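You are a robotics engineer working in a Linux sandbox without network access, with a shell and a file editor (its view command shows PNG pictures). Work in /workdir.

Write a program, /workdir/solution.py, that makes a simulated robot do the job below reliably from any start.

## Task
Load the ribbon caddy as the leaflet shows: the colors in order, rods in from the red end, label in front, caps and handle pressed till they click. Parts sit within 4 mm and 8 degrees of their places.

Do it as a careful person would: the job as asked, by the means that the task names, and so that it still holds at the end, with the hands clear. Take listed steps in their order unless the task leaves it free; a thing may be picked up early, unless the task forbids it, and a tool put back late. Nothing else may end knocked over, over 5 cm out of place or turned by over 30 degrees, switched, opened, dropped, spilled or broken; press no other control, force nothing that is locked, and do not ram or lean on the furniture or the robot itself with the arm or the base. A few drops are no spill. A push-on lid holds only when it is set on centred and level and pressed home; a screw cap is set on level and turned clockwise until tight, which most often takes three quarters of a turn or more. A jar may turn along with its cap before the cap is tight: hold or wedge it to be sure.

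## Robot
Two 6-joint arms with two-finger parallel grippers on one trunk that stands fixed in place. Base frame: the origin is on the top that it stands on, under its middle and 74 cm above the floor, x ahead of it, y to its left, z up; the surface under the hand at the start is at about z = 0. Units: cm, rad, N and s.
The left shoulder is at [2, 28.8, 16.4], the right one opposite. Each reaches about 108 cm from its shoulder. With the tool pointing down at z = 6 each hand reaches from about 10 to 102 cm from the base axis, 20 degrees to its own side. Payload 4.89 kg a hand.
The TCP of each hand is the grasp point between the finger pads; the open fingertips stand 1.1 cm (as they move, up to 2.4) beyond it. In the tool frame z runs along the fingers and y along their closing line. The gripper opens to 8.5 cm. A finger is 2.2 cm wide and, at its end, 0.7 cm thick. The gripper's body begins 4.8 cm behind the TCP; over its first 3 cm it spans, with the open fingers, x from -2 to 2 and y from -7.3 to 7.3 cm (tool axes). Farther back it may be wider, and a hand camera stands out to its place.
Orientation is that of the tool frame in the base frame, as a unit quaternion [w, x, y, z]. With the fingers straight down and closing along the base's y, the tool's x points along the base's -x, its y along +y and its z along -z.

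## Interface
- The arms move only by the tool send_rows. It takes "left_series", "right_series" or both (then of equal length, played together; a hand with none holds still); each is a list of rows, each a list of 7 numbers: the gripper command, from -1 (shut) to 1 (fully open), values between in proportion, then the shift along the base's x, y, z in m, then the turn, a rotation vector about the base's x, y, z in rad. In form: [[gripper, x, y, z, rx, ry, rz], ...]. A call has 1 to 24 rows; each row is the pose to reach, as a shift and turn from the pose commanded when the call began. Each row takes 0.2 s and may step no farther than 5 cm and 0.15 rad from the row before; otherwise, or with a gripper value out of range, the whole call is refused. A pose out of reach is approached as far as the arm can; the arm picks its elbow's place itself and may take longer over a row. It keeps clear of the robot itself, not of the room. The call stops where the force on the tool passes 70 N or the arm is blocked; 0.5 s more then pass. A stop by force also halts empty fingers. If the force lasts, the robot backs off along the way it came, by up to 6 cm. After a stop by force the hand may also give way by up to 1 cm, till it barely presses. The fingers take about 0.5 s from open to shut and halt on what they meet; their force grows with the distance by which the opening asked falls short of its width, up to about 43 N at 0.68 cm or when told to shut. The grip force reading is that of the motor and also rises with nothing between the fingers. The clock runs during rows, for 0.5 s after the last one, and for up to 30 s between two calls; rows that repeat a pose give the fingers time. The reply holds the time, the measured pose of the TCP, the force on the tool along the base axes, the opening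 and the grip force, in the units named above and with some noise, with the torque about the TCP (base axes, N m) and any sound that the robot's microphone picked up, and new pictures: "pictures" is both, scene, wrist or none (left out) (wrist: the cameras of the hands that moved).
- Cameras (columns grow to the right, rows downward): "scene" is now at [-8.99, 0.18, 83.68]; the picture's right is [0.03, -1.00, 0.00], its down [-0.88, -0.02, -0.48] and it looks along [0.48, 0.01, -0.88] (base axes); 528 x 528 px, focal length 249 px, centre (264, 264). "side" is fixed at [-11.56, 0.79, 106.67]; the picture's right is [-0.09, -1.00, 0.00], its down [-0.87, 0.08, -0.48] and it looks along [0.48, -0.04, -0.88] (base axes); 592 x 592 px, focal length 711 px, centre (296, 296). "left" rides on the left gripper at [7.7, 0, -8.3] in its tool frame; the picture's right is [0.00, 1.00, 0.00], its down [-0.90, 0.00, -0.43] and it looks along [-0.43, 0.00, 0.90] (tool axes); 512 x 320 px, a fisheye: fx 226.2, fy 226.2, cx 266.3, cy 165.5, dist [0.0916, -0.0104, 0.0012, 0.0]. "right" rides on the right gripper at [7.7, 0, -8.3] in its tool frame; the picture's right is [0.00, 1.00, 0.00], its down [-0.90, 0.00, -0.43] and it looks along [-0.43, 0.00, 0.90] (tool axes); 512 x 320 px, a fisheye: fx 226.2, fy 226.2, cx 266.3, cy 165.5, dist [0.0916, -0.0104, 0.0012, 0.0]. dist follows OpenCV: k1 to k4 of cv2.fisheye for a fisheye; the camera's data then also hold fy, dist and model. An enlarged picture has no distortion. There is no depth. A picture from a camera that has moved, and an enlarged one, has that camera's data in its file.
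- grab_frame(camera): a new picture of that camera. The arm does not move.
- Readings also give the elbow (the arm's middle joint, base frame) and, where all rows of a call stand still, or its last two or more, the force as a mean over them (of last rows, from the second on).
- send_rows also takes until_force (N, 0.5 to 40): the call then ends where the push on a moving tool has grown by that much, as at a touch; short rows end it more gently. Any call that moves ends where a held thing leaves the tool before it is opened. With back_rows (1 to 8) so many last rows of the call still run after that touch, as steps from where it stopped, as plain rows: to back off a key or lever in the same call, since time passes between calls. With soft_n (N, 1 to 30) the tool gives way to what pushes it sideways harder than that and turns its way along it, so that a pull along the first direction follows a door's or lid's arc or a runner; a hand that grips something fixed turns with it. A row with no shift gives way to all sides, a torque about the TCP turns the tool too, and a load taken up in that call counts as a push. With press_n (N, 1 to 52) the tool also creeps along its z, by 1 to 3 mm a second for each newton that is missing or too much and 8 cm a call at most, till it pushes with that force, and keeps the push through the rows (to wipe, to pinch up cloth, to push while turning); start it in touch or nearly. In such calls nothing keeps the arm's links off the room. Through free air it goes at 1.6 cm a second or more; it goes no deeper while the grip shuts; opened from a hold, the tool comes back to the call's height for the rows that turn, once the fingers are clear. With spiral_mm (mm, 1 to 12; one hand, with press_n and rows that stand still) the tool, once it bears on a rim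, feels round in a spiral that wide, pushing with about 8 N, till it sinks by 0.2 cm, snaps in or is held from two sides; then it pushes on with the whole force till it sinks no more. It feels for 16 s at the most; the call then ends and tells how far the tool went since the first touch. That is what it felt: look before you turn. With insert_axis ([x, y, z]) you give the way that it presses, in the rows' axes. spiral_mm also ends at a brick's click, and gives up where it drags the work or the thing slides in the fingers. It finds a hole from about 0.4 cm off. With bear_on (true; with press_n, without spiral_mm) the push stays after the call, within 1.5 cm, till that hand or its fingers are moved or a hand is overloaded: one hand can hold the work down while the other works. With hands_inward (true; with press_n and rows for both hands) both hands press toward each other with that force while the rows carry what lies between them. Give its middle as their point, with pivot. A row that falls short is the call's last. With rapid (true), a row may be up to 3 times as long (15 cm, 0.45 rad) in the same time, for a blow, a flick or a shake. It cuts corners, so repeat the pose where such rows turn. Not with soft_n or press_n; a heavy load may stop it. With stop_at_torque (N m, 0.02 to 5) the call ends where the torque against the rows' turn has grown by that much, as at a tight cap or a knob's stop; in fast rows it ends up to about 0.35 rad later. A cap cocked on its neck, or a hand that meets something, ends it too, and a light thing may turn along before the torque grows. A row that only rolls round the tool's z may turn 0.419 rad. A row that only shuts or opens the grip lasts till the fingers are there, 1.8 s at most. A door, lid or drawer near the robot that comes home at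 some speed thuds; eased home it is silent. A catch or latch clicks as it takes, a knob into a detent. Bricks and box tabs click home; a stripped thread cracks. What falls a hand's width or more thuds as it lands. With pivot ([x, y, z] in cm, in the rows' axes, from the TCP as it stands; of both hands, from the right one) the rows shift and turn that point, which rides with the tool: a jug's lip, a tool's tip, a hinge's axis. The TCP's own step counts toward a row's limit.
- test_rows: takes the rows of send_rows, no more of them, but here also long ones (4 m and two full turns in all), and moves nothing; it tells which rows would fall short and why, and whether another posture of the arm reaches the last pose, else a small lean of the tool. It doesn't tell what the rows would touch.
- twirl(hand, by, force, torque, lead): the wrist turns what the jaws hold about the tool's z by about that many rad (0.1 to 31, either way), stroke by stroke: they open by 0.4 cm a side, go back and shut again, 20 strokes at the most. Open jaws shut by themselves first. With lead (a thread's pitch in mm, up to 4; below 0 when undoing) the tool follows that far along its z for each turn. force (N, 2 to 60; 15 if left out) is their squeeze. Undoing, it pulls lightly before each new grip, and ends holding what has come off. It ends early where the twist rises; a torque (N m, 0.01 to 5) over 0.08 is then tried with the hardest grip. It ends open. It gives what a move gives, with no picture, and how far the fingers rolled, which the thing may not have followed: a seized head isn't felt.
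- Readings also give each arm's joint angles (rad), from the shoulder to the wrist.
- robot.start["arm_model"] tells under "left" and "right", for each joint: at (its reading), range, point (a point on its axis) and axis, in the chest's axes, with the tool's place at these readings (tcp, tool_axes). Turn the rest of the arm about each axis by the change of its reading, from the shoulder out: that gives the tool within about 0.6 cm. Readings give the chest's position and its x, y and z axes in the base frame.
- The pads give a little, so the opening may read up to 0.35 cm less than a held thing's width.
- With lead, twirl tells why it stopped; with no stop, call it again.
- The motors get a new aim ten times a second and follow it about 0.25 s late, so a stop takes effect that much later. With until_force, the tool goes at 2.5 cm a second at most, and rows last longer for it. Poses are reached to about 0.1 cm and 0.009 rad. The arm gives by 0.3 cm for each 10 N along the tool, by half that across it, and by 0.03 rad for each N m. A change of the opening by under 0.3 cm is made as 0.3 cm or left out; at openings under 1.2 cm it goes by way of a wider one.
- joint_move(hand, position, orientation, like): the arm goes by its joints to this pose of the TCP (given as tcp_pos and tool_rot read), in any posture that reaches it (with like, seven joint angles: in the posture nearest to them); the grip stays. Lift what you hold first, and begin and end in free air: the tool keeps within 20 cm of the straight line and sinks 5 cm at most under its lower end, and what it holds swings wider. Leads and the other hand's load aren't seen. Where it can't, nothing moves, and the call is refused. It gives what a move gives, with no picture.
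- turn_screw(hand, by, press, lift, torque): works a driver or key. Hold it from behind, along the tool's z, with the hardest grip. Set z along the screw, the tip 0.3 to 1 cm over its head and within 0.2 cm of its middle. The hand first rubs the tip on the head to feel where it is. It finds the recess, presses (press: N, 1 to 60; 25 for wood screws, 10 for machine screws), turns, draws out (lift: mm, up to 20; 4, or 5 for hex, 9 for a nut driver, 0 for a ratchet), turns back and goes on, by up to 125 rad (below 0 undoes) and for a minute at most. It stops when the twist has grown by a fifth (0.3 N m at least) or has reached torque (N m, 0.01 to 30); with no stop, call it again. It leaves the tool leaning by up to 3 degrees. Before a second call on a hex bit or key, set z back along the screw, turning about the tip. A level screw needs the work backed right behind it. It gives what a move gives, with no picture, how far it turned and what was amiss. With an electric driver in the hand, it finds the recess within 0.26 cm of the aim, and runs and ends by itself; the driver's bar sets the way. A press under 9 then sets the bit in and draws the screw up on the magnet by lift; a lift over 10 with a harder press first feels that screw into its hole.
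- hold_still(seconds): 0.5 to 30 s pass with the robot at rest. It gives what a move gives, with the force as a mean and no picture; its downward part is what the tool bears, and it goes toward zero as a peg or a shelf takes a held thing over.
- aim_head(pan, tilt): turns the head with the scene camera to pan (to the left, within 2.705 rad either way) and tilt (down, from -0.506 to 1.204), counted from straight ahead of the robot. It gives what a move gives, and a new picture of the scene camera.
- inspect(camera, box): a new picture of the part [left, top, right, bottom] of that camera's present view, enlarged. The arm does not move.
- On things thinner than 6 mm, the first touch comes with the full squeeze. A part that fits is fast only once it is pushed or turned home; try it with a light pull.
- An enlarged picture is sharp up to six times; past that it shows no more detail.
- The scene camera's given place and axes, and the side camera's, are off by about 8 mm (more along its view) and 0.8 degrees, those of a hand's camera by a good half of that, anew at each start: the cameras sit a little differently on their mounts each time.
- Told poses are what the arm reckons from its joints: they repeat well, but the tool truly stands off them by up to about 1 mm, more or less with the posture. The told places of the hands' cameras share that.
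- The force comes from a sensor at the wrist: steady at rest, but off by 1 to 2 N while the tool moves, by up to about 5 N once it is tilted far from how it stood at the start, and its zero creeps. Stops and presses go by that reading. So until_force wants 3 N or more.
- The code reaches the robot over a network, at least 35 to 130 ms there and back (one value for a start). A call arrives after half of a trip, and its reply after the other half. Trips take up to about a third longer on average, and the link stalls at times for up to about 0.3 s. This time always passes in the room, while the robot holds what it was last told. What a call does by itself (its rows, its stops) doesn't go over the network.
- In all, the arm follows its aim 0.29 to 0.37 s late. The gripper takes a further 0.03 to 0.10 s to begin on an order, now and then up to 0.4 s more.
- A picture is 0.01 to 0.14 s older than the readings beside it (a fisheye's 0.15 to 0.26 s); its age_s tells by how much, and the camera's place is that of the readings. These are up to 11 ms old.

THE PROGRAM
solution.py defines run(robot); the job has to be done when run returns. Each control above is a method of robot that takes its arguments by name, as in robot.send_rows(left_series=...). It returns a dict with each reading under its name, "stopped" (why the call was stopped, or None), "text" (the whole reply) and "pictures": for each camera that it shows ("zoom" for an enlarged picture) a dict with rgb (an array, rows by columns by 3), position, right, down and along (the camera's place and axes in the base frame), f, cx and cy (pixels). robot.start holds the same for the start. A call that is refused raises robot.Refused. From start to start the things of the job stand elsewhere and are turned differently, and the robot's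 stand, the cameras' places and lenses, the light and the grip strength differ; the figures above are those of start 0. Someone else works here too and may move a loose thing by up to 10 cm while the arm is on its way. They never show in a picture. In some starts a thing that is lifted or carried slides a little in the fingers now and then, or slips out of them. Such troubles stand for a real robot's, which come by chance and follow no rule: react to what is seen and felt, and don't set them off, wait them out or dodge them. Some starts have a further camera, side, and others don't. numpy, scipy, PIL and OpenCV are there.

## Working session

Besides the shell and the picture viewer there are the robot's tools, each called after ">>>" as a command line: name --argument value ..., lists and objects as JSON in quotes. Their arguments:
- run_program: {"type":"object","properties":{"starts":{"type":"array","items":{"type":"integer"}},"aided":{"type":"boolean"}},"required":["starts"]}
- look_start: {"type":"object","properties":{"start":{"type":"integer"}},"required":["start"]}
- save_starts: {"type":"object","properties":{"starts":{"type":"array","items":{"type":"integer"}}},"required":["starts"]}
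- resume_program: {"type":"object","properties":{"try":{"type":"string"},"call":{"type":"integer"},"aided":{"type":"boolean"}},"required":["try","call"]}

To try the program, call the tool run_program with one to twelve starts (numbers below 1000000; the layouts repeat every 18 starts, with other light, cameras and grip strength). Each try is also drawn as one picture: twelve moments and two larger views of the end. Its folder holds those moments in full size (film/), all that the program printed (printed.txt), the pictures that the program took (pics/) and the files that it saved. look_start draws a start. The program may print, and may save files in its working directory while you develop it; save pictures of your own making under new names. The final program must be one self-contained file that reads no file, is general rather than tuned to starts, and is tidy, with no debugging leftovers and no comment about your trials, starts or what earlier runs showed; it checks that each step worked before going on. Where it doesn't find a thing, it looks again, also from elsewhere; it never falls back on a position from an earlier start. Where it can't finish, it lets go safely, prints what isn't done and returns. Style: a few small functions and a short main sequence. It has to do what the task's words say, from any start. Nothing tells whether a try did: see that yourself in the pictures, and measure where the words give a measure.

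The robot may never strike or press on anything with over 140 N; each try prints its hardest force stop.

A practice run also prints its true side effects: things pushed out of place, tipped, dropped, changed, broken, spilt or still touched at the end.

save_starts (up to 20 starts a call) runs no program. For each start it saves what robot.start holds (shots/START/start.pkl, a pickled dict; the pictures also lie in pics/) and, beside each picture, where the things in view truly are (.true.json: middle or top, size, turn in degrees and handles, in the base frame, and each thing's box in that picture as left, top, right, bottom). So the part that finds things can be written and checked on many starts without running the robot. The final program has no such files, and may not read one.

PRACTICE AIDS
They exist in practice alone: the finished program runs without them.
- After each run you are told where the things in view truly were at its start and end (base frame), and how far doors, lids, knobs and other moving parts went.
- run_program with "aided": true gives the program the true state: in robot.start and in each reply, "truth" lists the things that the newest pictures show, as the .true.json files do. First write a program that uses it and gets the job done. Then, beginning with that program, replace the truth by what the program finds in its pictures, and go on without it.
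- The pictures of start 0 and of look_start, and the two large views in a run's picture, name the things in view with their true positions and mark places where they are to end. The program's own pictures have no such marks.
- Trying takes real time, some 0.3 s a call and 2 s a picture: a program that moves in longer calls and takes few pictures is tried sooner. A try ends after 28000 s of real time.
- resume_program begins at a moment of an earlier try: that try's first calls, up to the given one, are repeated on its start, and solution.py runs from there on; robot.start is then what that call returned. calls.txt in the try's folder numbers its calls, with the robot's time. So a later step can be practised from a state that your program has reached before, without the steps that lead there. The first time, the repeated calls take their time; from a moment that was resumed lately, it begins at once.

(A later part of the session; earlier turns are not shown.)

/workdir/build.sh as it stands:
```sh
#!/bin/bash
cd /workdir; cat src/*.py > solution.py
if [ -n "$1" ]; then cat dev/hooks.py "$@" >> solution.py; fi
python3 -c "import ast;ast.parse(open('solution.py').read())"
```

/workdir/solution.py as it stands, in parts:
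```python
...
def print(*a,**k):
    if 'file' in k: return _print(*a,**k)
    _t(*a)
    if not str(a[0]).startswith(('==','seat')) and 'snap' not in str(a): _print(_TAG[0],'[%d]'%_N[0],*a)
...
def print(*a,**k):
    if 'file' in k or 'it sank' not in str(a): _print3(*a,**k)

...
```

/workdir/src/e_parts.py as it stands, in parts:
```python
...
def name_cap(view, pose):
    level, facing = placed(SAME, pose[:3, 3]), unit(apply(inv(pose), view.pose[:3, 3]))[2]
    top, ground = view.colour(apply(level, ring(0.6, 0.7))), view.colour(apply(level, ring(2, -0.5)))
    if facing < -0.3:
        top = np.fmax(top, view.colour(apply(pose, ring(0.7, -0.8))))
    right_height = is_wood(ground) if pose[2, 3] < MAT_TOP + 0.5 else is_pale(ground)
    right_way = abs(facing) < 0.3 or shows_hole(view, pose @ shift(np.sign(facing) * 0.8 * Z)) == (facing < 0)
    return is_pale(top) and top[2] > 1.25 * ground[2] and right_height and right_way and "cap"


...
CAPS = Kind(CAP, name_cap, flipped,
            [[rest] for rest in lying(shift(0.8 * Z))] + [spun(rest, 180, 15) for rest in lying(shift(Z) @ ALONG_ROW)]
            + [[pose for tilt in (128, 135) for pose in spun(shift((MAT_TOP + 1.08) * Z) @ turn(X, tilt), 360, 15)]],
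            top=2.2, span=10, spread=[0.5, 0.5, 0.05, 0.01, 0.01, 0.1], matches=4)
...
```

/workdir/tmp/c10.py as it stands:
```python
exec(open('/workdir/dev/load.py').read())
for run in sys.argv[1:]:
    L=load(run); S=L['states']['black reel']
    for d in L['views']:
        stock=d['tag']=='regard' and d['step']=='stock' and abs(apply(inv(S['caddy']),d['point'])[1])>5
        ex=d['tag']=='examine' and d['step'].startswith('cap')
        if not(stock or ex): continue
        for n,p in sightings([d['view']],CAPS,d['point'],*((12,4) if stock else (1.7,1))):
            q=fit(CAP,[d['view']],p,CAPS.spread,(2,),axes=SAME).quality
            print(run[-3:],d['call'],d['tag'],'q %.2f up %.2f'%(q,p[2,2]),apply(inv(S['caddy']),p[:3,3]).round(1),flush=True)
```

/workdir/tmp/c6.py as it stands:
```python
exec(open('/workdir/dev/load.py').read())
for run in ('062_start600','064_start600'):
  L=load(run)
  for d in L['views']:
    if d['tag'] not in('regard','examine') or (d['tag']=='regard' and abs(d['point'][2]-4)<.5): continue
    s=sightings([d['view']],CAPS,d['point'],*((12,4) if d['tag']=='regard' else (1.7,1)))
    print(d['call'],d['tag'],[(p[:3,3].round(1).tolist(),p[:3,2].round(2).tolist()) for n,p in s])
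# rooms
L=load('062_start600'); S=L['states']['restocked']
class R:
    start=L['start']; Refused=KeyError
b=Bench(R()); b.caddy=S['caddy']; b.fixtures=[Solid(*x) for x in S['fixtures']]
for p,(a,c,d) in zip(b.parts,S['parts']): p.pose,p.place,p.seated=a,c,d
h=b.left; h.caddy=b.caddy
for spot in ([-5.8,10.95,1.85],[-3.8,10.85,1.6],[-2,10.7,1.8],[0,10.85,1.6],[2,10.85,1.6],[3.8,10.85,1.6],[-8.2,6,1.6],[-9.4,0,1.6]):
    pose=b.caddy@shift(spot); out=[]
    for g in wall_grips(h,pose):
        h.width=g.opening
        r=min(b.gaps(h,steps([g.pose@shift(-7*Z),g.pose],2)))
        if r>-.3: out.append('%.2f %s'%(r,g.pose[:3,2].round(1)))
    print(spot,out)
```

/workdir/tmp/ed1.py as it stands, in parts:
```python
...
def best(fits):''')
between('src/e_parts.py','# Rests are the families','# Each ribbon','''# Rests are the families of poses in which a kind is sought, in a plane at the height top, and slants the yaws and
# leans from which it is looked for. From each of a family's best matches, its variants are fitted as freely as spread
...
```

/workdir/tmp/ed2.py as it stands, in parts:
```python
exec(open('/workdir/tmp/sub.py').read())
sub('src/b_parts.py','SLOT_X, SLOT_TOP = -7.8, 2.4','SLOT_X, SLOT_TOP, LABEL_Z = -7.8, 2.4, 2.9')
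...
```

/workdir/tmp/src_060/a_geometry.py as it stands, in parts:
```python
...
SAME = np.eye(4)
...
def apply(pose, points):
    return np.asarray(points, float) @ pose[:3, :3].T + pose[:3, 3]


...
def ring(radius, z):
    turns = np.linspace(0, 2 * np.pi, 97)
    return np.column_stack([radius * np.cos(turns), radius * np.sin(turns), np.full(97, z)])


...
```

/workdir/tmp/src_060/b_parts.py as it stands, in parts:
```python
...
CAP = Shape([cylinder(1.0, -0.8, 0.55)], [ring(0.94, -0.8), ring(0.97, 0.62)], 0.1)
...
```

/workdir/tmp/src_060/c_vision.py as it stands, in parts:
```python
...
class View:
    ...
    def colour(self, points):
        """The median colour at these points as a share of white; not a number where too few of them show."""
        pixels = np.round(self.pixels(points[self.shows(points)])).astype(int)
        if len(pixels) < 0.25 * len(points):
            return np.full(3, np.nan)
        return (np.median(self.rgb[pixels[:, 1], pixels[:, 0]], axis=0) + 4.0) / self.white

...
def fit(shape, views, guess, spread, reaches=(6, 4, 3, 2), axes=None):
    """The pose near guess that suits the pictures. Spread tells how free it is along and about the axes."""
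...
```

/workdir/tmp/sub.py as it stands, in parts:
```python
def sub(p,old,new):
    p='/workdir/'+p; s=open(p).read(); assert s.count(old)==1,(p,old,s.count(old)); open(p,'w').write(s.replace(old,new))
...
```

```bash
cd /workdir && export OMP_NUM_THREADS=1 OPENBLAS_NUM_THREADS=1 && python3 - <<'E'
exec(open('/workdir/tmp/sub.py').read())
sub('src/e_parts.py','''    if facing < -0.3:
        top = np.fmax(top, view.colour(apply(pose, ring(0.7, -0.8))))
''','''    if facing < -0.3 and fit(CAP, [view], pose, CAPS.spread, (2,), SAME).quality > 0.56:
        top = np.fmax(top, view.colour(apply(pose, ring(0.7, -0.8))))  # A tilted cap is bright only at its mouth.
''')
E
sed -i '/^# rooms/,$d' tmp/c6.py; python3 tmp/c6.py; timeout 400 python3 tmp/c10.py 059_start50{0,3,5,6,7,9} 059_start51{0,1} > tmp/c10.txt; awk '$5<0.58 || $7<0.95' tmp/c10.txt
```

```text
46 regard [([28.6, 23.2, 1.9], [-0.31, -0.64, -0.7])]
49 regard [([28.6, 23.3, 1.9], [-0.33, -0.63, -0.7])]
52 regard [([28.6, 23.3, 1.9], [-0.29, -0.65, -0.7])]
58 regard [([28.6, 23.3, 1.9], [-0.33, -0.63, -0.7])]
61 examine [([28.6, 23.3, 2.0], [-0.36, -0.71, -0.61])]
83 regard [([28.1, 22.8, 1.9], [-0.09, -0.69, -0.71])]
86 regard [([28.2, 22.9, 1.9], [-0.08, -0.7, -0.71])]
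89 regard []
104 regard [([28.2, 22.8, 1.9], [-0.09, -0.7, -0.71])]
107 regard [([28.2, 22.9, 1.9], [-0.08, -0.7, -0.71])]
110 regard []
125 regard [([28.1, 22.8, 1.9], [-0.09, -0.7, -0.71])]
128 examine [([28.2, 23.0, 2.0], [-0.11, -0.71, -0.7])]
150 regard [([28.1, 22.8, 1.9], [-0.11, -0.69, -0.72])]
153 regard [([28.1, 22.8, 1.9], [-0.2, -0.67, -0.71])]
156 examine [([28.1, 22.9, 1.9], [-0.14, -0.69, -0.71])]
159 regard [([28.1, 22.8, 1.9], [-0.11, -0.69, -0.71])]
162 examine []
165 regard [([28.1, 22.8, 1.9], [-0.11, -0.69, -0.71])]
505 64 regard q 0.49 up -0.01 [ -3.1 -15.7   1.6]
```

```bash
cd /workdir && ./build.sh && awk 'length>120' solution.py && python3 -c "import ast;ast.parse(open('solution.py').read())" && diff tmp/solution_060.py solution.py; cp solution.py tmp/solution_067.py
```

```text
750a751,752
>     if facing < -0.3 and fit(CAP, [view], pose, CAPS.spread, (2,), SAME).quality > 0.56:
>         top = np.fmax(top, view.colour(apply(pose, ring(0.7, -0.8))))  # A tilted cap is bright only at its mouth.
808c810,811
<             [[rest] for rest in lying(shift(0.8 * Z))] + [spun(rest, 180, 15) for rest in lying(shift(Z) @ ALONG_ROW)],
---
>             [[rest] for rest in lying(shift(0.8 * Z))] + [spun(rest, 180, 15) for rest in lying(shift(Z) @ ALONG_ROW)]
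>             + [[pose for tilt in (128, 135) for pose in spun(shift((MAT_TOP + 1.08) * Z) @ turn(X, tilt), 360, 15)]],
1140a1144,1145
>         for hand in bench.hands if part.tries > 2 else ():  # Then neither hand is in the other's way.
>             bench.park(hand)
1456a1462,1470
> def wall_grips(hand, pose):
>     """The ways to draw a cap off the caddy's side: the fingers close along it and reach down to the mat."""
>     for skew, lean, yaw in itertools.product((0, -6, 6), (30, -30, 20, -20, 50, -50, 10, -10), (90, -90, 0)):
>         sine, cosine = math.sin(math.radians(abs(lean))), math.cos(math.radians(lean))
>         site = placed(hand.caddy @ attitude(yaw + skew, 0), [*pose[:2, 3], MAT_TOP + 0.1 + 1.1 * sine])
>         tip = site @ shift(np.sign(lean) * (1.1 * cosine - 0.6) * X) @ turn(Y, -lean)
>         yield Grip(tip @ shift(-fingertip(2) * Z), 1.85, 3.3, True)
> 
> 
1458a1473,1474
>     if clearance(moved(CADDY.solids, hand.caddy), pose[:3, 3]) < 2:
>         yield from wall_grips(hand, pose)
1464c1480
<     elif pose[2, 2] < -0.7:
---
>     elif pose[2, 2] < -0.85:
```

>>> run_program --starts '[700,701,702,703,704,705,706,707,708,709,710,711]' --aided false

```text
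start 700: the program ran to its end; ended at 1081 s after 606 calls; force stops 0; side effects: none; picture: runs/067_start700/film.png
truly, at the start (base frame, cm): purple satin reel middle [32.4, -18.1, 1.7], turned -102.0 degrees; blue satin reel middle [32.7, 17.8, 1.7], turned -70.0 degrees; green satin reel middle [20.6, -29.1, 1.7], turned -87.0 degrees; yellow satin reel middle [44.3, 20.6, 1.7], turned 59.0 degrees; black satin reel middle [42.0, -14.2, 1.7], turned -90.0 degrees; white satin reel middle [32.0, 32.8, 1.7], turned 39.0 degrees; pink satin reel middle [47.6, -25.3, 1.5], turned -88.0 degrees; red satin reel middle [40.9, 33.8, 1.7], turned 52.0 degrees; orange satin reel middle [40.4, -21.3, 1.7], turned 166.0 degrees; brown satin reel middle [16.4, 19.7, 1.3], turned 120.0 degrees; red headed rod middle [23.6, 2.1, 2.4], turned -180.0 degrees; red headed rod middle [20.0, 2.1, 2.4], turned -180.0 degrees; caddy label middle [23.0, -15.2, 2.8], turned -90.0 degrees; white rod cap middle [23.0, 17.3, 1.6], turned -90.0 degrees; white rod cap middle [24.4, 23.0, 1.6], turned -29.0 degrees; caddy handle middle [44.7, 2.3, 1.5], turned -90.0 degrees
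truly, at the end (base frame, cm): purple satin reel middle [38.9, 8.9, 4.6], turned 0.0 degrees; blue satin reel middle [38.9, 5.6, 4.6], turned 0.0 degrees; green satin reel middle [38.9, 2.3, 4.6], turned 180.0 degrees; yellow satin reel middle [38.9, -1.0, 4.6], turned 0.0 degrees; black satin reel middle [38.9, -4.2, 4.6], turned 0.0 degrees; white satin reel middle [31.3, 9.0, 4.6], turned 0.0 degrees; pink satin reel middle [31.3, 5.6, 4.6], turned 0.0 degrees; red satin reel middle [31.3, 2.3, 4.6], turned 0.0 degrees; orange satin reel middle [31.3, -0.9, 4.6], turned 180.0 degrees; brown satin reel middle [31.3, -4.3, 4.6], turned 0.0 degrees; red headed rod middle [38.8, 2.1, 4.5], turned -180.0 degrees; red headed rod middle [31.3, 2.1, 4.5], turned -180.0 degrees; caddy label middle [27.3, 2.4, 2.9], turned -90.0 degrees; white rod cap middle [31.2, 13.1, 4.5], turned -180.0 degrees; white rod cap middle [38.8, 13.1, 4.5], turned -180.0 degrees; caddy handle middle [35.1, 2.4, 10.7], turned -90.0 degrees

start 701: the program ran to its end; ended at 1047 s after 601 calls; force stops 0; side effects: none; picture: runs/067_start701/film.png
truly, at the start (base frame, cm): purple satin reel middle [33.0, -14.7, 1.7], turned -90.0 degrees; blue satin reel middle [30.8, 21.0, 1.7], turned -156.0 degrees; green satin reel middle [22.4, -30.5, 1.5], turned -135.0 degrees; yellow satin reel middle [42.0, 18.8, 1.7], turned -90.0 degrees; black satin reel middle [39.7, -12.0, 1.7], turned -98.0 degrees; white satin reel middle [32.6, 34.2, 1.7], turned 149.0 degrees; pink satin reel middle [48.4, -24.3, 1.4], turned 177.0 degrees; red satin reel middle [47.7, 33.2, 1.4], turned -4.0 degrees; orange satin reel middle [32.1, -22.1, 1.7], turned 7.0 degrees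; brown satin reel middle [44.1, 26.0, 1.7], turned 17.0 degrees; red headed rod middle [23.6, 2.1, 2.4], turned -180.0 degrees; red headed rod middle [20.0, 2.1, 2.4], turned -180.0 degrees; caddy label middle [23.0, -15.2, 2.8], turned -90.0 degrees; white rod cap middle [23.0, 17.3, 1.6], turned -90.0 degrees; white rod cap middle [23.0, 21.8, 1.6], turned -90.0 degrees; caddy handle middle [44.7, 2.3, 1.5], turned -90.0 degrees
truly, at the end (base frame, cm): purple satin reel middle [38.7, 9.0, 4.6], turned 0.0 degrees; blue satin reel middle [38.7, 5.7, 4.6], turned -180.0 degrees; green satin reel middle [38.8, 2.4, 4.6], turned 0.0 degrees; yellow satin reel middle [38.8, -0.9, 4.6], turned -180.0 degrees; black satin reel middle [38.8, -4.2, 4.6], turned 0.0 degrees; white satin reel middle [31.1, 9.0, 4.6], turned -180.0 degrees; pink satin reel middle [31.1, 5.6, 4.6], turned -180.0 degrees; red satin reel middle [31.2, 2.4, 4.6], turned 0.0 degrees; orange satin reel middle [31.2, -1.0, 4.6], turned 0.0 degrees; brown satin reel middle [31.2, -4.2, 4.6], turned 0.0 degrees; red headed rod middle [38.7, 2.2, 4.5], turned -180.0 degrees; red headed rod middle [31.2, 2.1, 4.5], turned -180.0 degrees; caddy label middle [27.1, 2.3, 2.9], turned -90.0 degrees; white rod cap middle [31.2, 13.2, 4.5], turned -180.0 degrees; white rod cap middle [38.7, 13.2, 4.5], turned -180.0 degrees; caddy handle middle [35.0, 2.4, 10.7], turned -90.0 degrees

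start 702: the program ran to its end; ended at 1070 s after 598 calls; force stops 0; side effects: none; picture: runs/067_start702/film.png
truly, at the start (base frame, cm): purple satin reel middle [28.0, -19.7, 1.7], turned -90.0 degrees; blue satin reel middle [29.0, 15.3, 1.7], turned 73.0 degrees; green satin reel middle [30.9, -34.4, 1.7], turned 121.0 degrees; yellow satin reel middle [37.0, 13.8, 1.7], turned -90.0 degrees; black satin reel middle [39.3, -22.6, 1.7], turned 45.0 degrees; white satin reel middle [14.7, 28.5, 1.7], turned 116.0 degrees; pink satin reel middle [40.7, -31.3, 1.7], turned -138.0 degrees; red satin reel middle [36.6, 30.7, 1.4], turned -134.0 degrees; orange satin reel middle [25.4, -26.2, 1.7], turned -87.0 degrees; brown satin reel middle [43.3, 22.6, 1.4], turned -171.0 degrees; red headed rod middle [18.6, -2.9, 2.4], turned -180.0 degrees; red headed rod middle [15.0, -2.9, 2.4], turned -180.0 degrees; caddy label middle [18.0, -20.2, 2.8], turned -90.0 degrees; white rod cap middle [18.0, 12.3, 1.6], turned -90.0 degrees; white rod cap middle [17.0, 17.0, 1.6], turned 149.0 degrees; caddy handle middle [39.7, -2.7, 1.5], turned -90.0 degrees
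truly, at the end (base frame, cm): purple satin reel middle [33.7, 3.9, 4.6], turned 0.0 degrees; blue satin reel middle [33.6, 0.5, 4.6], turned 0.0 degrees; green satin reel middle [33.6, -2.7, 4.6], turned 180.0 degrees; yellow satin reel middle [33.6, -6.1, 4.6], turned 180.0 degrees; black satin reel middle [33.6, -9.3, 4.6], turned 0.0 degrees; white satin reel middle [26.1, 3.9, 4.6], turned 0.0 degrees; pink satin reel middle [26.0, 0.5, 4.6], turned 180.0 degrees; red satin reel middle [26.0, -2.7, 4.6], turned 180.0 degrees; orange satin reel middle [26.0, -6.1, 4.6], turned 0.0 degrees; brown satin reel middle [26.0, -9.3, 4.6], turned 180.0 degrees; red headed rod middle [33.6, -2.9, 4.5], turned 180.0 degrees; red headed rod middle [26.0, -2.9, 4.5], turned 180.0 degrees; caddy label middle [22.0, -2.7, 2.9], turned -90.0 degrees; white rod cap middle [33.6, 8.1, 4.5], turned 180.0 degrees; white rod cap middle [26.0, 8.1, 4.5], turned 0.0 degrees; caddy handle middle [29.8, -2.7, 10.7], turned -90.0 degrees

start 703: the program ran to its end; ended at 1118 s after 636 calls; force stops 0; side effects: none; picture: runs/067_start703/film.png
truly, at the start (base frame, cm): purple satin reel middle [31.9, -15.1, 1.7], turned -135.0 degrees; blue satin reel middle [34.9, 19.2, 1.7], turned -20.0 degrees; green satin reel middle [24.6, -29.6, 1.7], turned 39.0 degrees; yellow satin reel middle [42.0, 18.8, 1.7], turned -90.0 degrees; black satin reel middle [44.5, -12.8, 1.7], turned -63.0 degrees; white satin reel middle [30.3, 27.1, 1.7], turned -81.0 degrees; pink satin reel middle [17.6, -16.7, 1.5], turned 154.0 degrees; red satin reel middle [25.6, 35.9, 1.4], turned -178.0 degrees; orange satin reel middle [33.5, -29.0, 1.7], turned 101.0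 degrees; brown satin reel middle [16.4, 25.9, 1.3], turned 24.0 degrees; red headed rod middle [23.6, 2.1, 2.4], turned -180.0 degrees; red headed rod middle [20.0, 2.1, 2.4], turned -180.0 degrees; caddy label middle [23.0, -15.2, 2.8], turned -90.0 degrees; white rod cap middle [23.0, 17.3, 1.6], turned -90.0 degrees; white rod cap middle [23.0, 21.8, 1.6], turned -90.0 degrees; caddy handle middle [44.7, 2.3, 1.5], turned -90.0 degrees
truly, at the end (base frame, cm): purple satin reel middle [38.7, 8.8, 4.6], turned -179.0 degrees; blue satin reel middle [38.8, 5.4, 4.6], turned 1.0 degrees; green satin reel middle [38.9, 2.2, 4.6], turned 1.0 degrees; yellow satin reel middle [38.9, -1.1, 4.6], turned -179.0 degrees; black satin reel middle [39.0, -4.5, 4.6], turned 1.0 degrees; white satin reel middle [31.1, 8.5, 4.6], turned -179.0 degrees; pink satin reel middle [31.2, 5.2, 4.6], turned 1.0 degrees; red satin reel middle [31.3, 1.9, 4.6], turned 1.0 degrees; orange satin reel middle [31.3, -1.4, 4.6], turned -179.0 degrees; brown satin reel middle [31.4, -4.6, 4.6], turned -179.0 degrees; red headed rod middle [38.9, 1.9, 4.5], turned -179.0 degrees; red headed rod middle [31.3, 1.7, 4.5], turned -179.0 degrees; caddy label middle [27.3, 1.8, 2.9], turned -89.0 degrees; white rod cap middle [38.6, 12.9, 4.5], turned -179.0 degrees; white rod cap middle [31.0, 12.8, 4.5], turned -179.0 degrees; caddy handle middle [35.1, 2.0, 10.7], turned -89.0 degrees
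Trying again: the right hand missed the purple reel.

start 704: the program ran to its end; ended at 1056 s after 643 calls; force stops 0; side effects: none; picture: runs/067_start704/film.png
truly, at the start (base frame, cm): purple satin reel middle [33.0, -14.7, 1.7], turned -90.0 degrees; blue satin reel middle [33.3, 24.0, 1.7], turned -70.0 degrees; green satin reel middle [18.0, -29.0, 1.6], turned -160.0 degrees; yellow satin reel middle [42.0, 18.8, 1.7], turned -90.0 degrees; black satin reel middle [43.7, -14.4, 1.7], turned 44.0 degrees; white satin reel middle [29.0, 36.3, 1.3], turned 109.0 degrees; pink satin reel middle [17.8, -19.8, 1.5], turned 62.0 degrees; red satin reel middle [46.2, 29.3, 1.7], turned -30.0 degrees; orange satin reel middle [45.2, -28.4, 1.7], turned 56.0 degrees; brown satin reel middle [19.8, 35.2, 1.5], turned -54.0 degrees; red headed rod middle [23.6, 2.1, 2.4], turned -180.0 degrees; red headed rod middle [20.0, 2.1, 2.4], turned -180.0 degrees; caddy label middle [23.0, -15.2, 2.8], turned -90.0 degrees; white rod cap middle [23.0, 17.3, 1.6], turned -90.0 degrees; white rod cap middle [23.0, 21.8, 1.6], turned -90.0 degrees; caddy handle middle [44.7, 2.3, 1.5], turned -90.0 degrees
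truly, at the end (base frame, cm): purple satin reel middle [38.8, 9.1, 4.6], turned 0.0 degrees; blue satin reel middle [38.8, 5.7, 4.6], turned 0.0 degrees; green satin reel middle [38.8, 2.4, 4.6], turned 0.0 degrees; yellow satin reel middle [38.8, -0.9, 4.6], turned 180.0 degrees; black satin reel middle [38.7, -4.1, 4.6], turned 0.0 degrees; white satin reel middle [31.2, 9.0, 4.6], turned 180.0 degrees; pink satin reel middle [31.2, 5.8, 4.6], turned 0.0 degrees; red satin reel middle [31.2, 2.4, 4.6], turned 0.0 degrees; orange satin reel middle [31.2, -0.9, 4.6], turned 0.0 degrees; brown satin reel middle [31.1, -4.1, 4.6], turned 180.0 degrees; red headed rod middle [38.7, 2.2, 4.5], turned 180.0 degrees; red headed rod middle [31.2, 2.2, 4.5], turned -180.0 degrees; caddy label middle [27.1, 2.5, 2.9], turned -90.0 degrees; white rod cap middle [38.8, 13.2, 4.5], turned 180.0 degrees; white rod cap middle [31.1, 13.2, 4.5], turned -180.0 degrees; caddy handle middle [35.0, 2.5, 10.7], turned -90.0 degrees
Trying again: the left hand was stopped: stopped in row 11 (left hand): the held thing left the tool; the commanded pose is now the measured one.

start 705: the program ran to its end; ended at 1105 s after 633 calls; force stops 0; side effects: none; picture: runs/067_start705/film.png
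truly, at the start (base frame, cm): purple satin reel middle [30.8, -14.4, 1.7], turned -2.0 degrees; blue satin reel middle [33.0, 19.3, 1.7], turned -90.0 degrees; green satin reel middle [16.8, -30.3, 1.4], turned -117.0 degrees; yellow satin reel middle [42.0, 18.8, 1.7], turned -90.0 degrees; black satin reel middle [40.7, -16.7, 1.7], turned -63.0 degrees; white satin reel middle [16.6, 26.9, 1.4], turned -84.0 degrees; pink satin reel middle [19.0, -21.7, 1.7], turned 4.0 degrees; red satin reel middle [36.6, 30.1, 1.7], turned -33.0 degrees; orange satin reel middle [29.7, -28.0, 1.7], turned -44.0 degrees; brown satin reel middle [26.6, 30.8, 1.7], turned -5.0 degrees; red headed rod middle [23.6, 2.1, 2.4], turned -180.0 degrees; red headed rod middle [20.0, 2.1, 2.4], turned -180.0 degrees; caddy label middle [23.0, -15.2, 2.8], turned -90.0 degrees; white rod cap middle [23.0, 17.3, 1.6], turned -90.0 degrees; white rod cap middle [23.0, 21.8, 1.6], turned -90.0 degrees; caddy handle middle [44.7, 2.3, 1.5], turned -90.0 degrees
truly, at the end (base frame, cm): purple satin reel middle [38.6, 9.0, 4.6], turned 0.0 degrees; blue satin reel middle [38.6, 5.7, 4.6], turned -180.0 degrees; green satin reel middle [38.6, 2.4, 4.6], turned -180.0 degrees; yellow satin reel middle [38.6, -0.9, 4.6], turned -180.0 degrees; black satin reel middle [38.6, -4.2, 4.6], turned 0.0 degrees; white satin reel middle [31.0, 9.0, 4.6], turned 0.0 degrees; pink satin reel middle [31.0, 5.7, 4.6], turned -180.0 degrees; red satin reel middle [31.0, 2.3, 4.6], turned 0.0 degrees; orange satin reel middle [31.0, -1.0, 4.6], turned 0.0 degrees; brown satin reel middle [31.0, -4.3, 4.6], turned 0.0 degrees; red headed rod middle [38.6, 2.2, 4.5], turned -180.0 degrees; red headed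 rod middle [31.0, 2.1, 4.5], turned -180.0 degrees; caddy label middle [27.0, 2.3, 2.9], turned -90.0 degrees; white rod cap middle [38.6, 13.2, 4.5], turned -180.0 degrees; white rod cap middle [31.0, 13.2, 4.5], turned -180.0 degrees; caddy handle middle [34.8, 2.4, 10.7], turned -90.0 degrees
Trying again: the right hand was stopped: stopped in row 3 (right hand): the held thing left the tool; the commanded pose is now the measured one.

start 706: the program ran to its end; ended at 1117 s after 635 calls; force stops 0; side effects: none; picture: runs/067_start706/film.png
truly, at the start (base frame, cm): purple satin reel middle [26.0, -14.3, 1.7], turned -177.0 degrees; blue satin reel middle [25.4, 19.1, 1.7], turned 23.0 degrees; green satin reel middle [15.3, -26.2, 1.7], turned 45.0 degrees; yellow satin reel middle [33.6, 19.0, 1.7], turned -55.0 degrees; black satin reel middle [35.9, -18.1, 1.7], turned 33.0 degrees; white satin reel middle [33.8, 28.8, 1.7], turned -98.0 degrees; pink satin reel middle [41.1, -26.7, 1.7], turned 91.0 degrees; red satin reel middle [41.6, 34.5, 1.5], turned -101.0 degrees; orange satin reel middle [23.7, -22.9, 1.7], turned -48.0 degrees; brown satin reel middle [16.0, 33.8, 1.7], turned 14.0 degrees; red headed rod middle [18.6, 2.1, 2.4], turned -180.0 degrees; red headed rod middle [15.0, 2.1, 2.4], turned -180.0 degrees; caddy label middle [18.0, -15.2, 2.8], turned -90.0 degrees; white rod cap middle [18.0, 17.3, 1.6], turned -90.0 degrees; white rod cap middle [16.4, 23.3, 1.6], turned -172.0 degrees; caddy handle middle [39.7, 2.3, 1.5], turned -90.0 degrees
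truly, at the end (base frame, cm): purple satin reel middle [33.6, 8.8, 4.6], turned -180.0 degrees; blue satin reel middle [33.6, 5.5, 4.6], turned 0.0 degrees; green satin reel middle [33.6, 2.2, 4.6], turned -180.0 degrees; yellow satin reel middle [33.6, -1.1, 4.6], turned 0.0 degrees; black satin reel middle [33.6, -4.4, 4.6], turned 0.0 degrees; white satin reel middle [26.0, 8.9, 4.6], turned -180.0 degrees; pink satin reel middle [26.0, 5.5, 4.6], turned -180.0 degrees; red satin reel middle [26.0, 2.2, 4.6], turned -180.0 degrees; orange satin reel middle [26.0, -1.1, 4.6], turned 0.0 degrees; brown satin reel middle [26.0, -4.3, 4.6], turned -180.0 degrees; red headed rod middle [33.6, 2.0, 4.5], turned -179.0 degrees; red headed rod middle [26.0, 2.0, 4.5], turned -180.0 degrees; caddy label middle [22.0, 2.2, 2.9], turned -90.0 degrees; white rod cap middle [33.5, 13.1, 4.5], turned -179.0 degrees; white rod cap middle [25.9, 13.0, 4.5], turned -180.0 degrees; caddy handle middle [29.8, 2.3, 10.7], turned -90.0 degrees
Trying again: the right hand missed the black reel.

start 707: the program ran to its end; ended at 1089 s after 616 calls; force stops 0; side effects: none; picture: runs/067_start707/film.png
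truly, at the start (base frame, cm): purple satin reel middle [31.9, -16.3, 1.7], turned 87.0 degrees; blue satin reel middle [33.0, 19.3, 1.7], turned -90.0 degrees; green satin reel middle [17.8, -20.1, 1.5], turned -31.0 degrees; yellow satin reel middle [42.0, 18.8, 1.7], turned -90.0 degrees; black satin reel middle [39.8, -16.4, 1.7], turned -68.0 degrees; white satin reel middle [32.5, 29.3, 1.7], turned -90.0 degrees; pink satin reel middle [48.1, -29.2, 1.4], turned 125.0 degrees; red satin reel middle [47.2, 34.2, 1.5], turned 125.0 degrees; orange satin reel middle [30.5, -29.5, 1.7], turned -76.0 degrees; brown satin reel middle [23.5, 28.8, 1.7], turned -90.0 degrees; red headed rod middle [23.6, 2.1, 2.4], turned -180.0 degrees; red headed rod middle [20.0, 2.1, 2.4], turned -180.0 degrees; caddy label middle [23.0, -15.2, 2.8], turned -90.0 degrees; white rod cap middle [23.0, 17.3, 1.6], turned -90.0 degrees; white rod cap middle [23.0, 21.8, 1.6], turned -90.0 degrees; caddy handle middle [44.7, 2.3, 1.5], turned -90.0 degrees
truly, at the end (base frame, cm): purple satin reel middle [38.5, 9.1, 4.6], turned -179.0 degrees; blue satin reel middle [38.6, 5.8, 4.6], turned -179.0 degrees; green satin reel middle [38.7, 2.5, 4.6], turned -179.0 degrees; yellow satin reel middle [38.7, -0.8, 4.6], turned -179.0 degrees; black satin reel middle [38.8, -4.1, 4.6], turned 1.0 degrees; white satin reel middle [30.9, 9.0, 4.6], turned -179.0 degrees; pink satin reel middle [31.0, 5.7, 4.6], turned -179.0 degrees; red satin reel middle [31.1, 2.3, 4.6], turned -179.0 degrees; orange satin reel middle [31.1, -0.9, 4.6], turned 1.0 degrees; brown satin reel middle [31.2, -4.2, 4.6], turned 1.0 degrees; red headed rod middle [38.6, 2.3, 4.5], turned -179.0 degrees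; red headed rod middle [31.0, 2.2, 4.5], turned -179.0 degrees; caddy label middle [27.1, 2.3, 2.9], turned -89.0 degrees; white rod cap middle [38.4, 13.3, 4.5], turned -179.0 degrees; white rod cap middle [30.8, 13.2, 4.5], turned -179.0 degrees; caddy handle middle [34.9, 2.5, 10.7], turned -89.0 degrees
Trying again: the right hand was stopped: stopped in row 3 (right hand): the held thing left the tool; the commanded pose is now the measured one.

start 708: the program ran to its end; ended at 1110 s after 629 calls; force stops 0; side effects: none; picture: runs/067_start708/film.png
truly, at the start (base frame, cm): purple satin reel middle [31.5, -8.6, 1.7], turned 94.0 degrees; blue satin reel middle [31.2, 31.5, 1.7], turned 147.0 degrees; green satin reel middle [17.2, -15.3, 1.4], turned 79.0 degrees; yellow satin reel middle [42.0, 28.8, 1.7], turned -90.0 degrees; black satin reel middle [42.7, -6.7, 1.7], turned -109.0 degrees; white satin reel middle [31.0, 41.1, 1.7], turned 65.0 degrees; pink satin reel middle [46.0, -15.1, 1.7], turned 169.0 degrees; red satin reel middle [41.6, 37.2, 1.7], turned -143.0 degrees; orange satin reel middle [31.4, -20.1, 1.6], turned 93.0 degrees; brown satin reel middle [19.9, 41.8, 1.7], turned -176.0 degrees; red headed rod middle [23.6, 12.1, 2.4], turned -180.0 degrees; red headed rod middle [20.0, 12.1, 2.4], turned -180.0 degrees; caddy label middle [23.0, -5.2, 2.8], turned -90.0 degrees; white rod cap middle [24.5, 28.5, 1.6], turned 57.0 degrees; white rod cap middle [24.7, 33.3, 1.6], turned -150.0 degrees; caddy handle middle [44.7, 12.3, 1.5], turned -90.0 degrees
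truly, at the end (base frame, cm): purple satin reel middle [38.6, 19.0, 4.6], turned 180.0 degrees; blue satin reel middle [38.6, 15.7, 4.6], turned 180.0 degrees; green satin reel middle [38.6, 12.4, 4.6], turned 180.0 degrees; yellow satin reel middle [38.6, 9.1, 4.6], turned 180.0 degrees; black satin reel middle [38.6, 5.8, 4.6], turned 180.0 degrees; white satin reel middle [31.0, 19.1, 4.6], turned 0.0 degrees; pink satin reel middle [31.0, 15.7, 4.6], turned 180.0 degrees; red satin reel middle [31.0, 12.5, 4.6], turned 180.0 degrees; orange satin reel middle [31.0, 9.1, 4.6], turned 180.0 degrees; brown satin reel middle [31.0, 5.9, 4.6], turned 0.0 degrees; red headed rod middle [38.5, 12.2, 4.5], turned 180.0 degrees; red headed rod middle [30.9, 12.2, 4.5], turned 180.0 degrees; caddy label middle [27.0, 12.4, 2.9], turned -90.0 degrees; white rod cap middle [31.0, 23.2, 4.5], turned 0.0 degrees; white rod cap middle [38.6, 23.2, 4.5], turned 180.0 degrees; caddy handle middle [34.8, 12.4, 10.7], turned -90.0 degrees
Trying again: the left hand met something on its way to the yellow reel.
Trying again: there is no free way to grip the brown reel.

start 709: the program ran to its end; ended at 1058 s after 613 calls; force stops 0; side effects: none; picture: runs/067_start709/film.png
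truly, at the start (base frame, cm): purple satin reel middle [33.0, -14.7, 1.7], turned -90.0 degrees; blue satin reel middle [33.0, 19.3, 1.7], turned -90.0 degrees; green satin reel middle [17.9, -26.0, 1.6], turned -68.0 degrees; yellow satin reel middle [42.1, 20.5, 1.7], turned -93.0 degrees; black satin reel middle [43.8, -17.1, 1.7], turned -115.0 degrees; white satin reel middle [31.6, 35.2, 1.5], turned -64.0 degrees; pink satin reel middle [42.9, -31.5, 1.4], turned -26.0 degrees; red satin reel middle [41.4, 31.9, 1.7], turned 105.0 degrees; orange satin reel middle [27.7, -26.6, 1.7], turned 132.0 degrees; brown satin reel middle [20.8, 27.3, 1.7], turned -169.0 degrees; red headed rod middle [23.6, 2.1, 2.4], turned -180.0 degrees; red headed rod middle [20.0, 2.1, 2.4], turned -180.0 degrees; caddy label middle [23.0, -15.2, 2.8], turned -90.0 degrees; white rod cap middle [24.0, 16.5, 1.6], turned 88.0 degrees; white rod cap middle [24.4, 21.6, 1.6], turned -26.0 degrees; caddy handle middle [44.7, 2.3, 1.5], turned -90.0 degrees
truly, at the end (base frame, cm): purple satin reel middle [38.9, 9.3, 4.6], turned 0.0 degrees; blue satin reel middle [38.9, 5.9, 4.6], turned -180.0 degrees; green satin reel middle [38.9, 2.6, 4.6], turned -180.0 degrees; yellow satin reel middle [38.9, -0.7, 4.6], turned -180.0 degrees; black satin reel middle [38.9, -3.9, 4.6], turned -180.0 degrees; white satin reel middle [31.3, 9.2, 4.6], turned 0.0 degrees; pink satin reel middle [31.3, 5.9, 4.6], turned 0.0 degrees; red satin reel middle [31.3, 2.6, 4.6], turned 0.0 degrees; orange satin reel middle [31.3, -0.7, 4.6], turned -180.0 degrees; brown satin reel middle [31.3, -4.0, 4.6], turned 0.0 degrees; red headed rod middle [38.8, 2.4, 4.5], turned -180.0 degrees; red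 headed rod middle [31.2, 2.4, 4.5], turned -180.0 degrees; caddy label middle [27.3, 2.6, 2.9], turned -90.0 degrees; white rod cap middle [38.8, 13.4, 4.5], turned 0.0 degrees; white rod cap middle [31.2, 13.4, 4.5], turned -180.0 degrees; caddy handle middle [35.1, 2.6, 10.7], turned -90.0 degrees

start 710: the program ran to its end; ended at 1109 s after 635 calls; force stops 0; side effects: none; picture: runs/067_start710/film.png
truly, at the start (base frame, cm): purple satin reel middle [33.9, -15.5, 1.7], turned -128.0 degrees; blue satin reel middle [31.0, 21.2, 1.7], turned -95.0 degrees; green satin reel middle [21.9, -31.0, 1.4], turned -150.0 degrees; yellow satin reel middle [38.2, 19.7, 1.7], turned -13.0 degrees; black satin reel middle [44.6, -11.5, 1.7], turned -85.0 degrees; white satin reel middle [48.3, 27.5, 1.4], turned -97.0 degrees; pink satin reel middle [45.1, -28.4, 1.7], turned 165.0 degrees; red satin reel middle [23.6, 34.0, 1.7], turned -73.0 degrees; orange satin reel middle [16.9, -22.5, 1.4], turned 178.0 degrees; brown satin reel middle [30.6, 29.9, 1.7], turned -86.0 degrees; red headed rod middle [23.6, 2.1, 2.4], turned -180.0 degrees; red headed rod middle [20.0, 2.1, 2.4], turned -180.0 degrees; caddy label middle [23.0, -15.2, 2.8], turned -90.0 degrees; white rod cap middle [23.0, 17.3, 1.6], turned -90.0 degrees; white rod cap middle [23.0, 21.8, 1.6], turned -90.0 degrees; caddy handle middle [44.7, 2.3, 1.5], turned -90.0 degrees
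truly, at the end (base frame, cm): purple satin reel middle [38.7, 9.0, 4.6], turned -179.0 degrees; blue satin reel middle [38.8, 5.7, 4.6], turned -179.0 degrees; green satin reel middle [38.8, 2.4, 4.6], turned 1.0 degrees; yellow satin reel middle [38.8, -0.9, 4.6], turned 1.0 degrees; black satin reel middle [38.9, -4.2, 4.6], turned 1.0 degrees; white satin reel middle [31.1, 9.0, 4.6], turned -179.0 degrees; pink satin reel middle [31.2, 5.6, 4.6], turned -179.0 degrees; red satin reel middle [31.2, 2.3, 4.6], turned 2.0 degrees; orange satin reel middle [31.2, -0.9, 4.6], turned 1.0 degrees; brown satin reel middle [31.3, -4.3, 4.6], turned -179.0 degrees; red headed rod middle [38.8, 2.1, 4.5], turned -180.0 degrees; red headed rod middle [31.2, 2.1, 4.5], turned -180.0 degrees; caddy label middle [27.2, 2.3, 2.9], turned -89.0 degrees; white rod cap middle [31.1, 13.1, 4.5], turned -180.0 degrees; white rod cap middle [38.7, 13.2, 4.5], turned -180.0 degrees; caddy handle middle [35.0, 2.3, 10.7], turned -89.0 degrees
Trying again: the right hand missed the green reel.

start 711: the program ran to its end; ended at 1107 s after 660 calls; force stops 0; side effects: none; picture: runs/067_start711/film.png
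truly, at the start (base frame, cm): purple satin reel middle [34.8, -17.4, 1.7], turned -169.0 degrees; blue satin reel middle [33.0, 19.3, 1.7], turned -90.0 degrees; green satin reel middle [24.3, -28.9, 1.7], turned -14.0 degrees; yellow satin reel middle [39.8, 17.7, 1.7], turned -89.0 degrees; black satin reel middle [42.0, -14.2, 1.7], turned -90.0 degrees; white satin reel middle [27.5, 32.3, 1.7], turned 105.0 degrees; pink satin reel middle [16.7, -29.7, 1.4], turned 99.0 degrees; red satin reel middle [16.5, 22.5, 1.3], turned 6.0 degrees; orange satin reel middle [32.5, -24.7, 1.7], turned -90.0 degrees; brown satin reel middle [19.6, 35.0, 1.5], turned 146.0 degrees; red headed rod middle [23.6, 2.1, 2.4], turned -180.0 degrees; red headed rod middle [20.0, 2.1, 2.4], turned -180.0 degrees; caddy label middle [23.0, -15.2, 2.8], turned -90.0 degrees; white rod cap middle [23.0, 17.3, 1.6], turned -90.0 degrees; white rod cap middle [23.0, 21.8, 1.6], turned -90.0 degrees; caddy handle middle [44.7, 2.3, 1.5], turned -90.0 degrees
truly, at the end (base frame, cm): purple satin reel middle [38.7, 9.1, 4.6], turned -180.0 degrees; blue satin reel middle [38.7, 5.7, 4.6], turned -180.0 degrees; green satin reel middle [38.7, 2.4, 4.6], turned 0.0 degrees; yellow satin reel middle [38.8, -0.8, 4.6], turned -180.0 degrees; black satin reel middle [38.8, -4.1, 4.6], turned 0.0 degrees; white satin reel middle [31.1, 9.0, 4.6], turned -180.0 degrees; pink satin reel middle [31.1, 5.7, 4.6], turned 0.0 degrees; red satin reel middle [31.1, 2.5, 4.6], turned -180.0 degrees; orange satin reel middle [31.2, -0.8, 4.6], turned 0.0 degrees; brown satin reel middle [31.2, -4.1, 4.6], turned 0.0 degrees; red headed rod middle [38.7, 2.2, 4.5], turned -180.0 degrees; red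 headed rod middle [31.2, 2.2, 4.5], turned -180.0 degrees; caddy label middle [27.1, 2.5, 2.9], turned -90.0 degrees; white rod cap middle [38.7, 13.3, 4.5], turned -180.0 degrees; white rod cap middle [31.2, 13.3, 4.5], turned -180.0 degrees; caddy handle middle [34.9, 2.5, 10.7], turned -90.0 degrees
```

View /workdir/runs/067_start704/film.png

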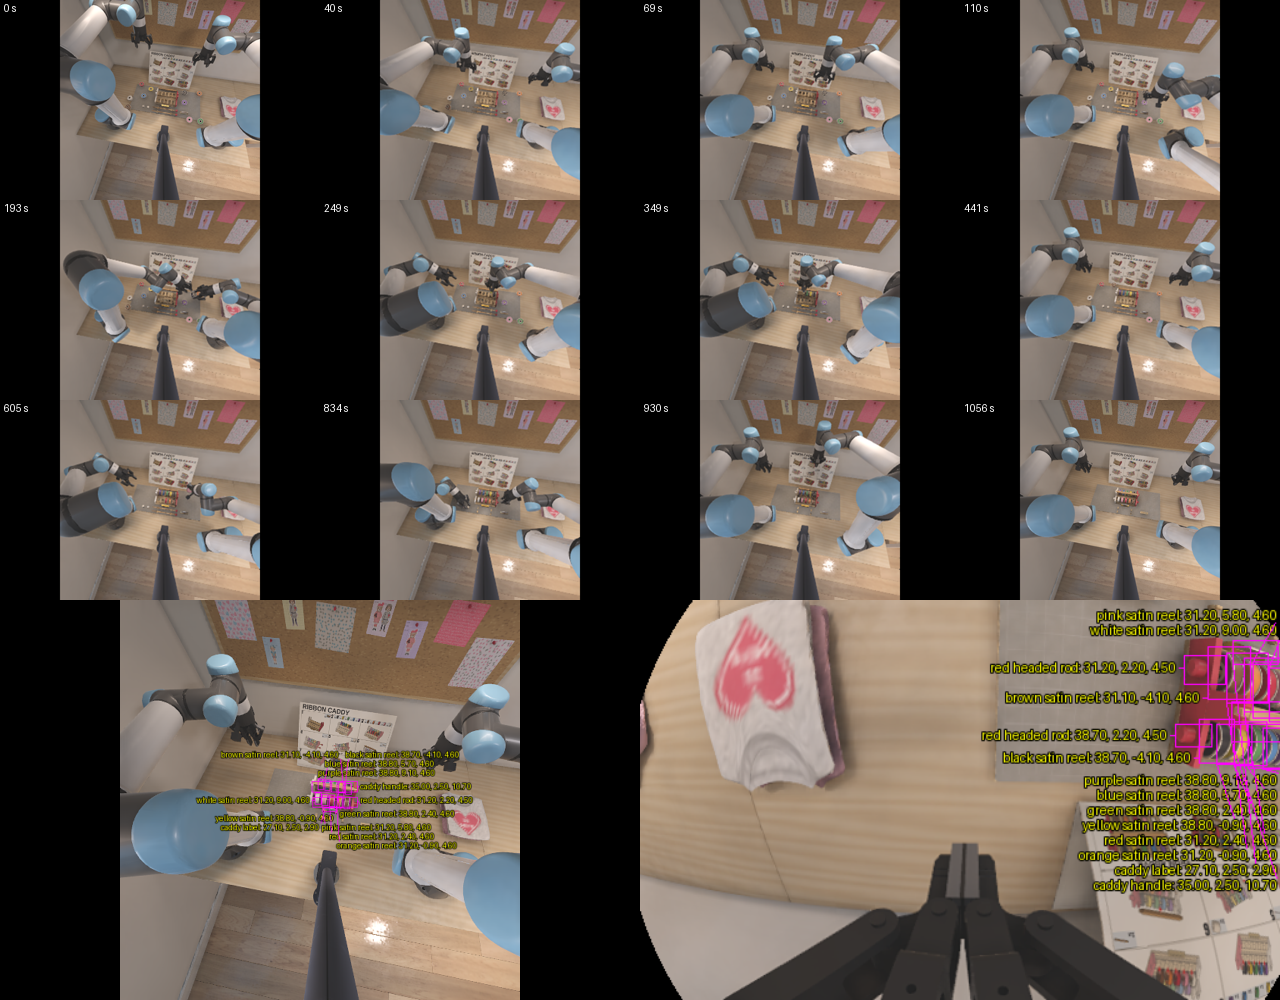

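```bash
cd /workdir && cmp solution.py runs/067_start711/solution.py && echo "same file as tested"; grep -l "Not done" runs/067_start*/printed.txt; grep -n "open(\|truth\|pickle\|imwrite\|TODO" solution.py; python3 - <<'E'
import cv2,numpy as np,glob,os
ims=[]
for s in range(700,712):
    fs=sorted(glob.glob('runs/067_start%d/pics/*_zoom.png'%s),key=lambda f:int(os.path.basename(f).split('_')[0]))
    F=sorted(glob.glob('runs/067_start%d/film/*'%s))
    if s==700: print([os.path.basename(f) for f in F])
    im=cv2.imread('runs/067_start%d/film.png'%s)[600:,640:]
    im=cv2.resize(im,(400,250),interpolation=cv2.INTER_AREA); ims.append(im)
for s in (704,705,707):
    t=[l.split() for l in open('runs/067_start%d/calls.txt'%s)]
    print(s,len(t),[l for l in t if len(l)>4][:3])
E
```

```text
same file as tested
['00_0s.png', '01_44s.png', '02_73s.png', '03_111s.png', '04_194s.png', '05_273s.png', '06_340s.png', '07_474s.png', '08_649s.png', '09_846s.png', '10_940s.png', '11_1081s.png']
704 643 []
705 633 []
707 616 []
```

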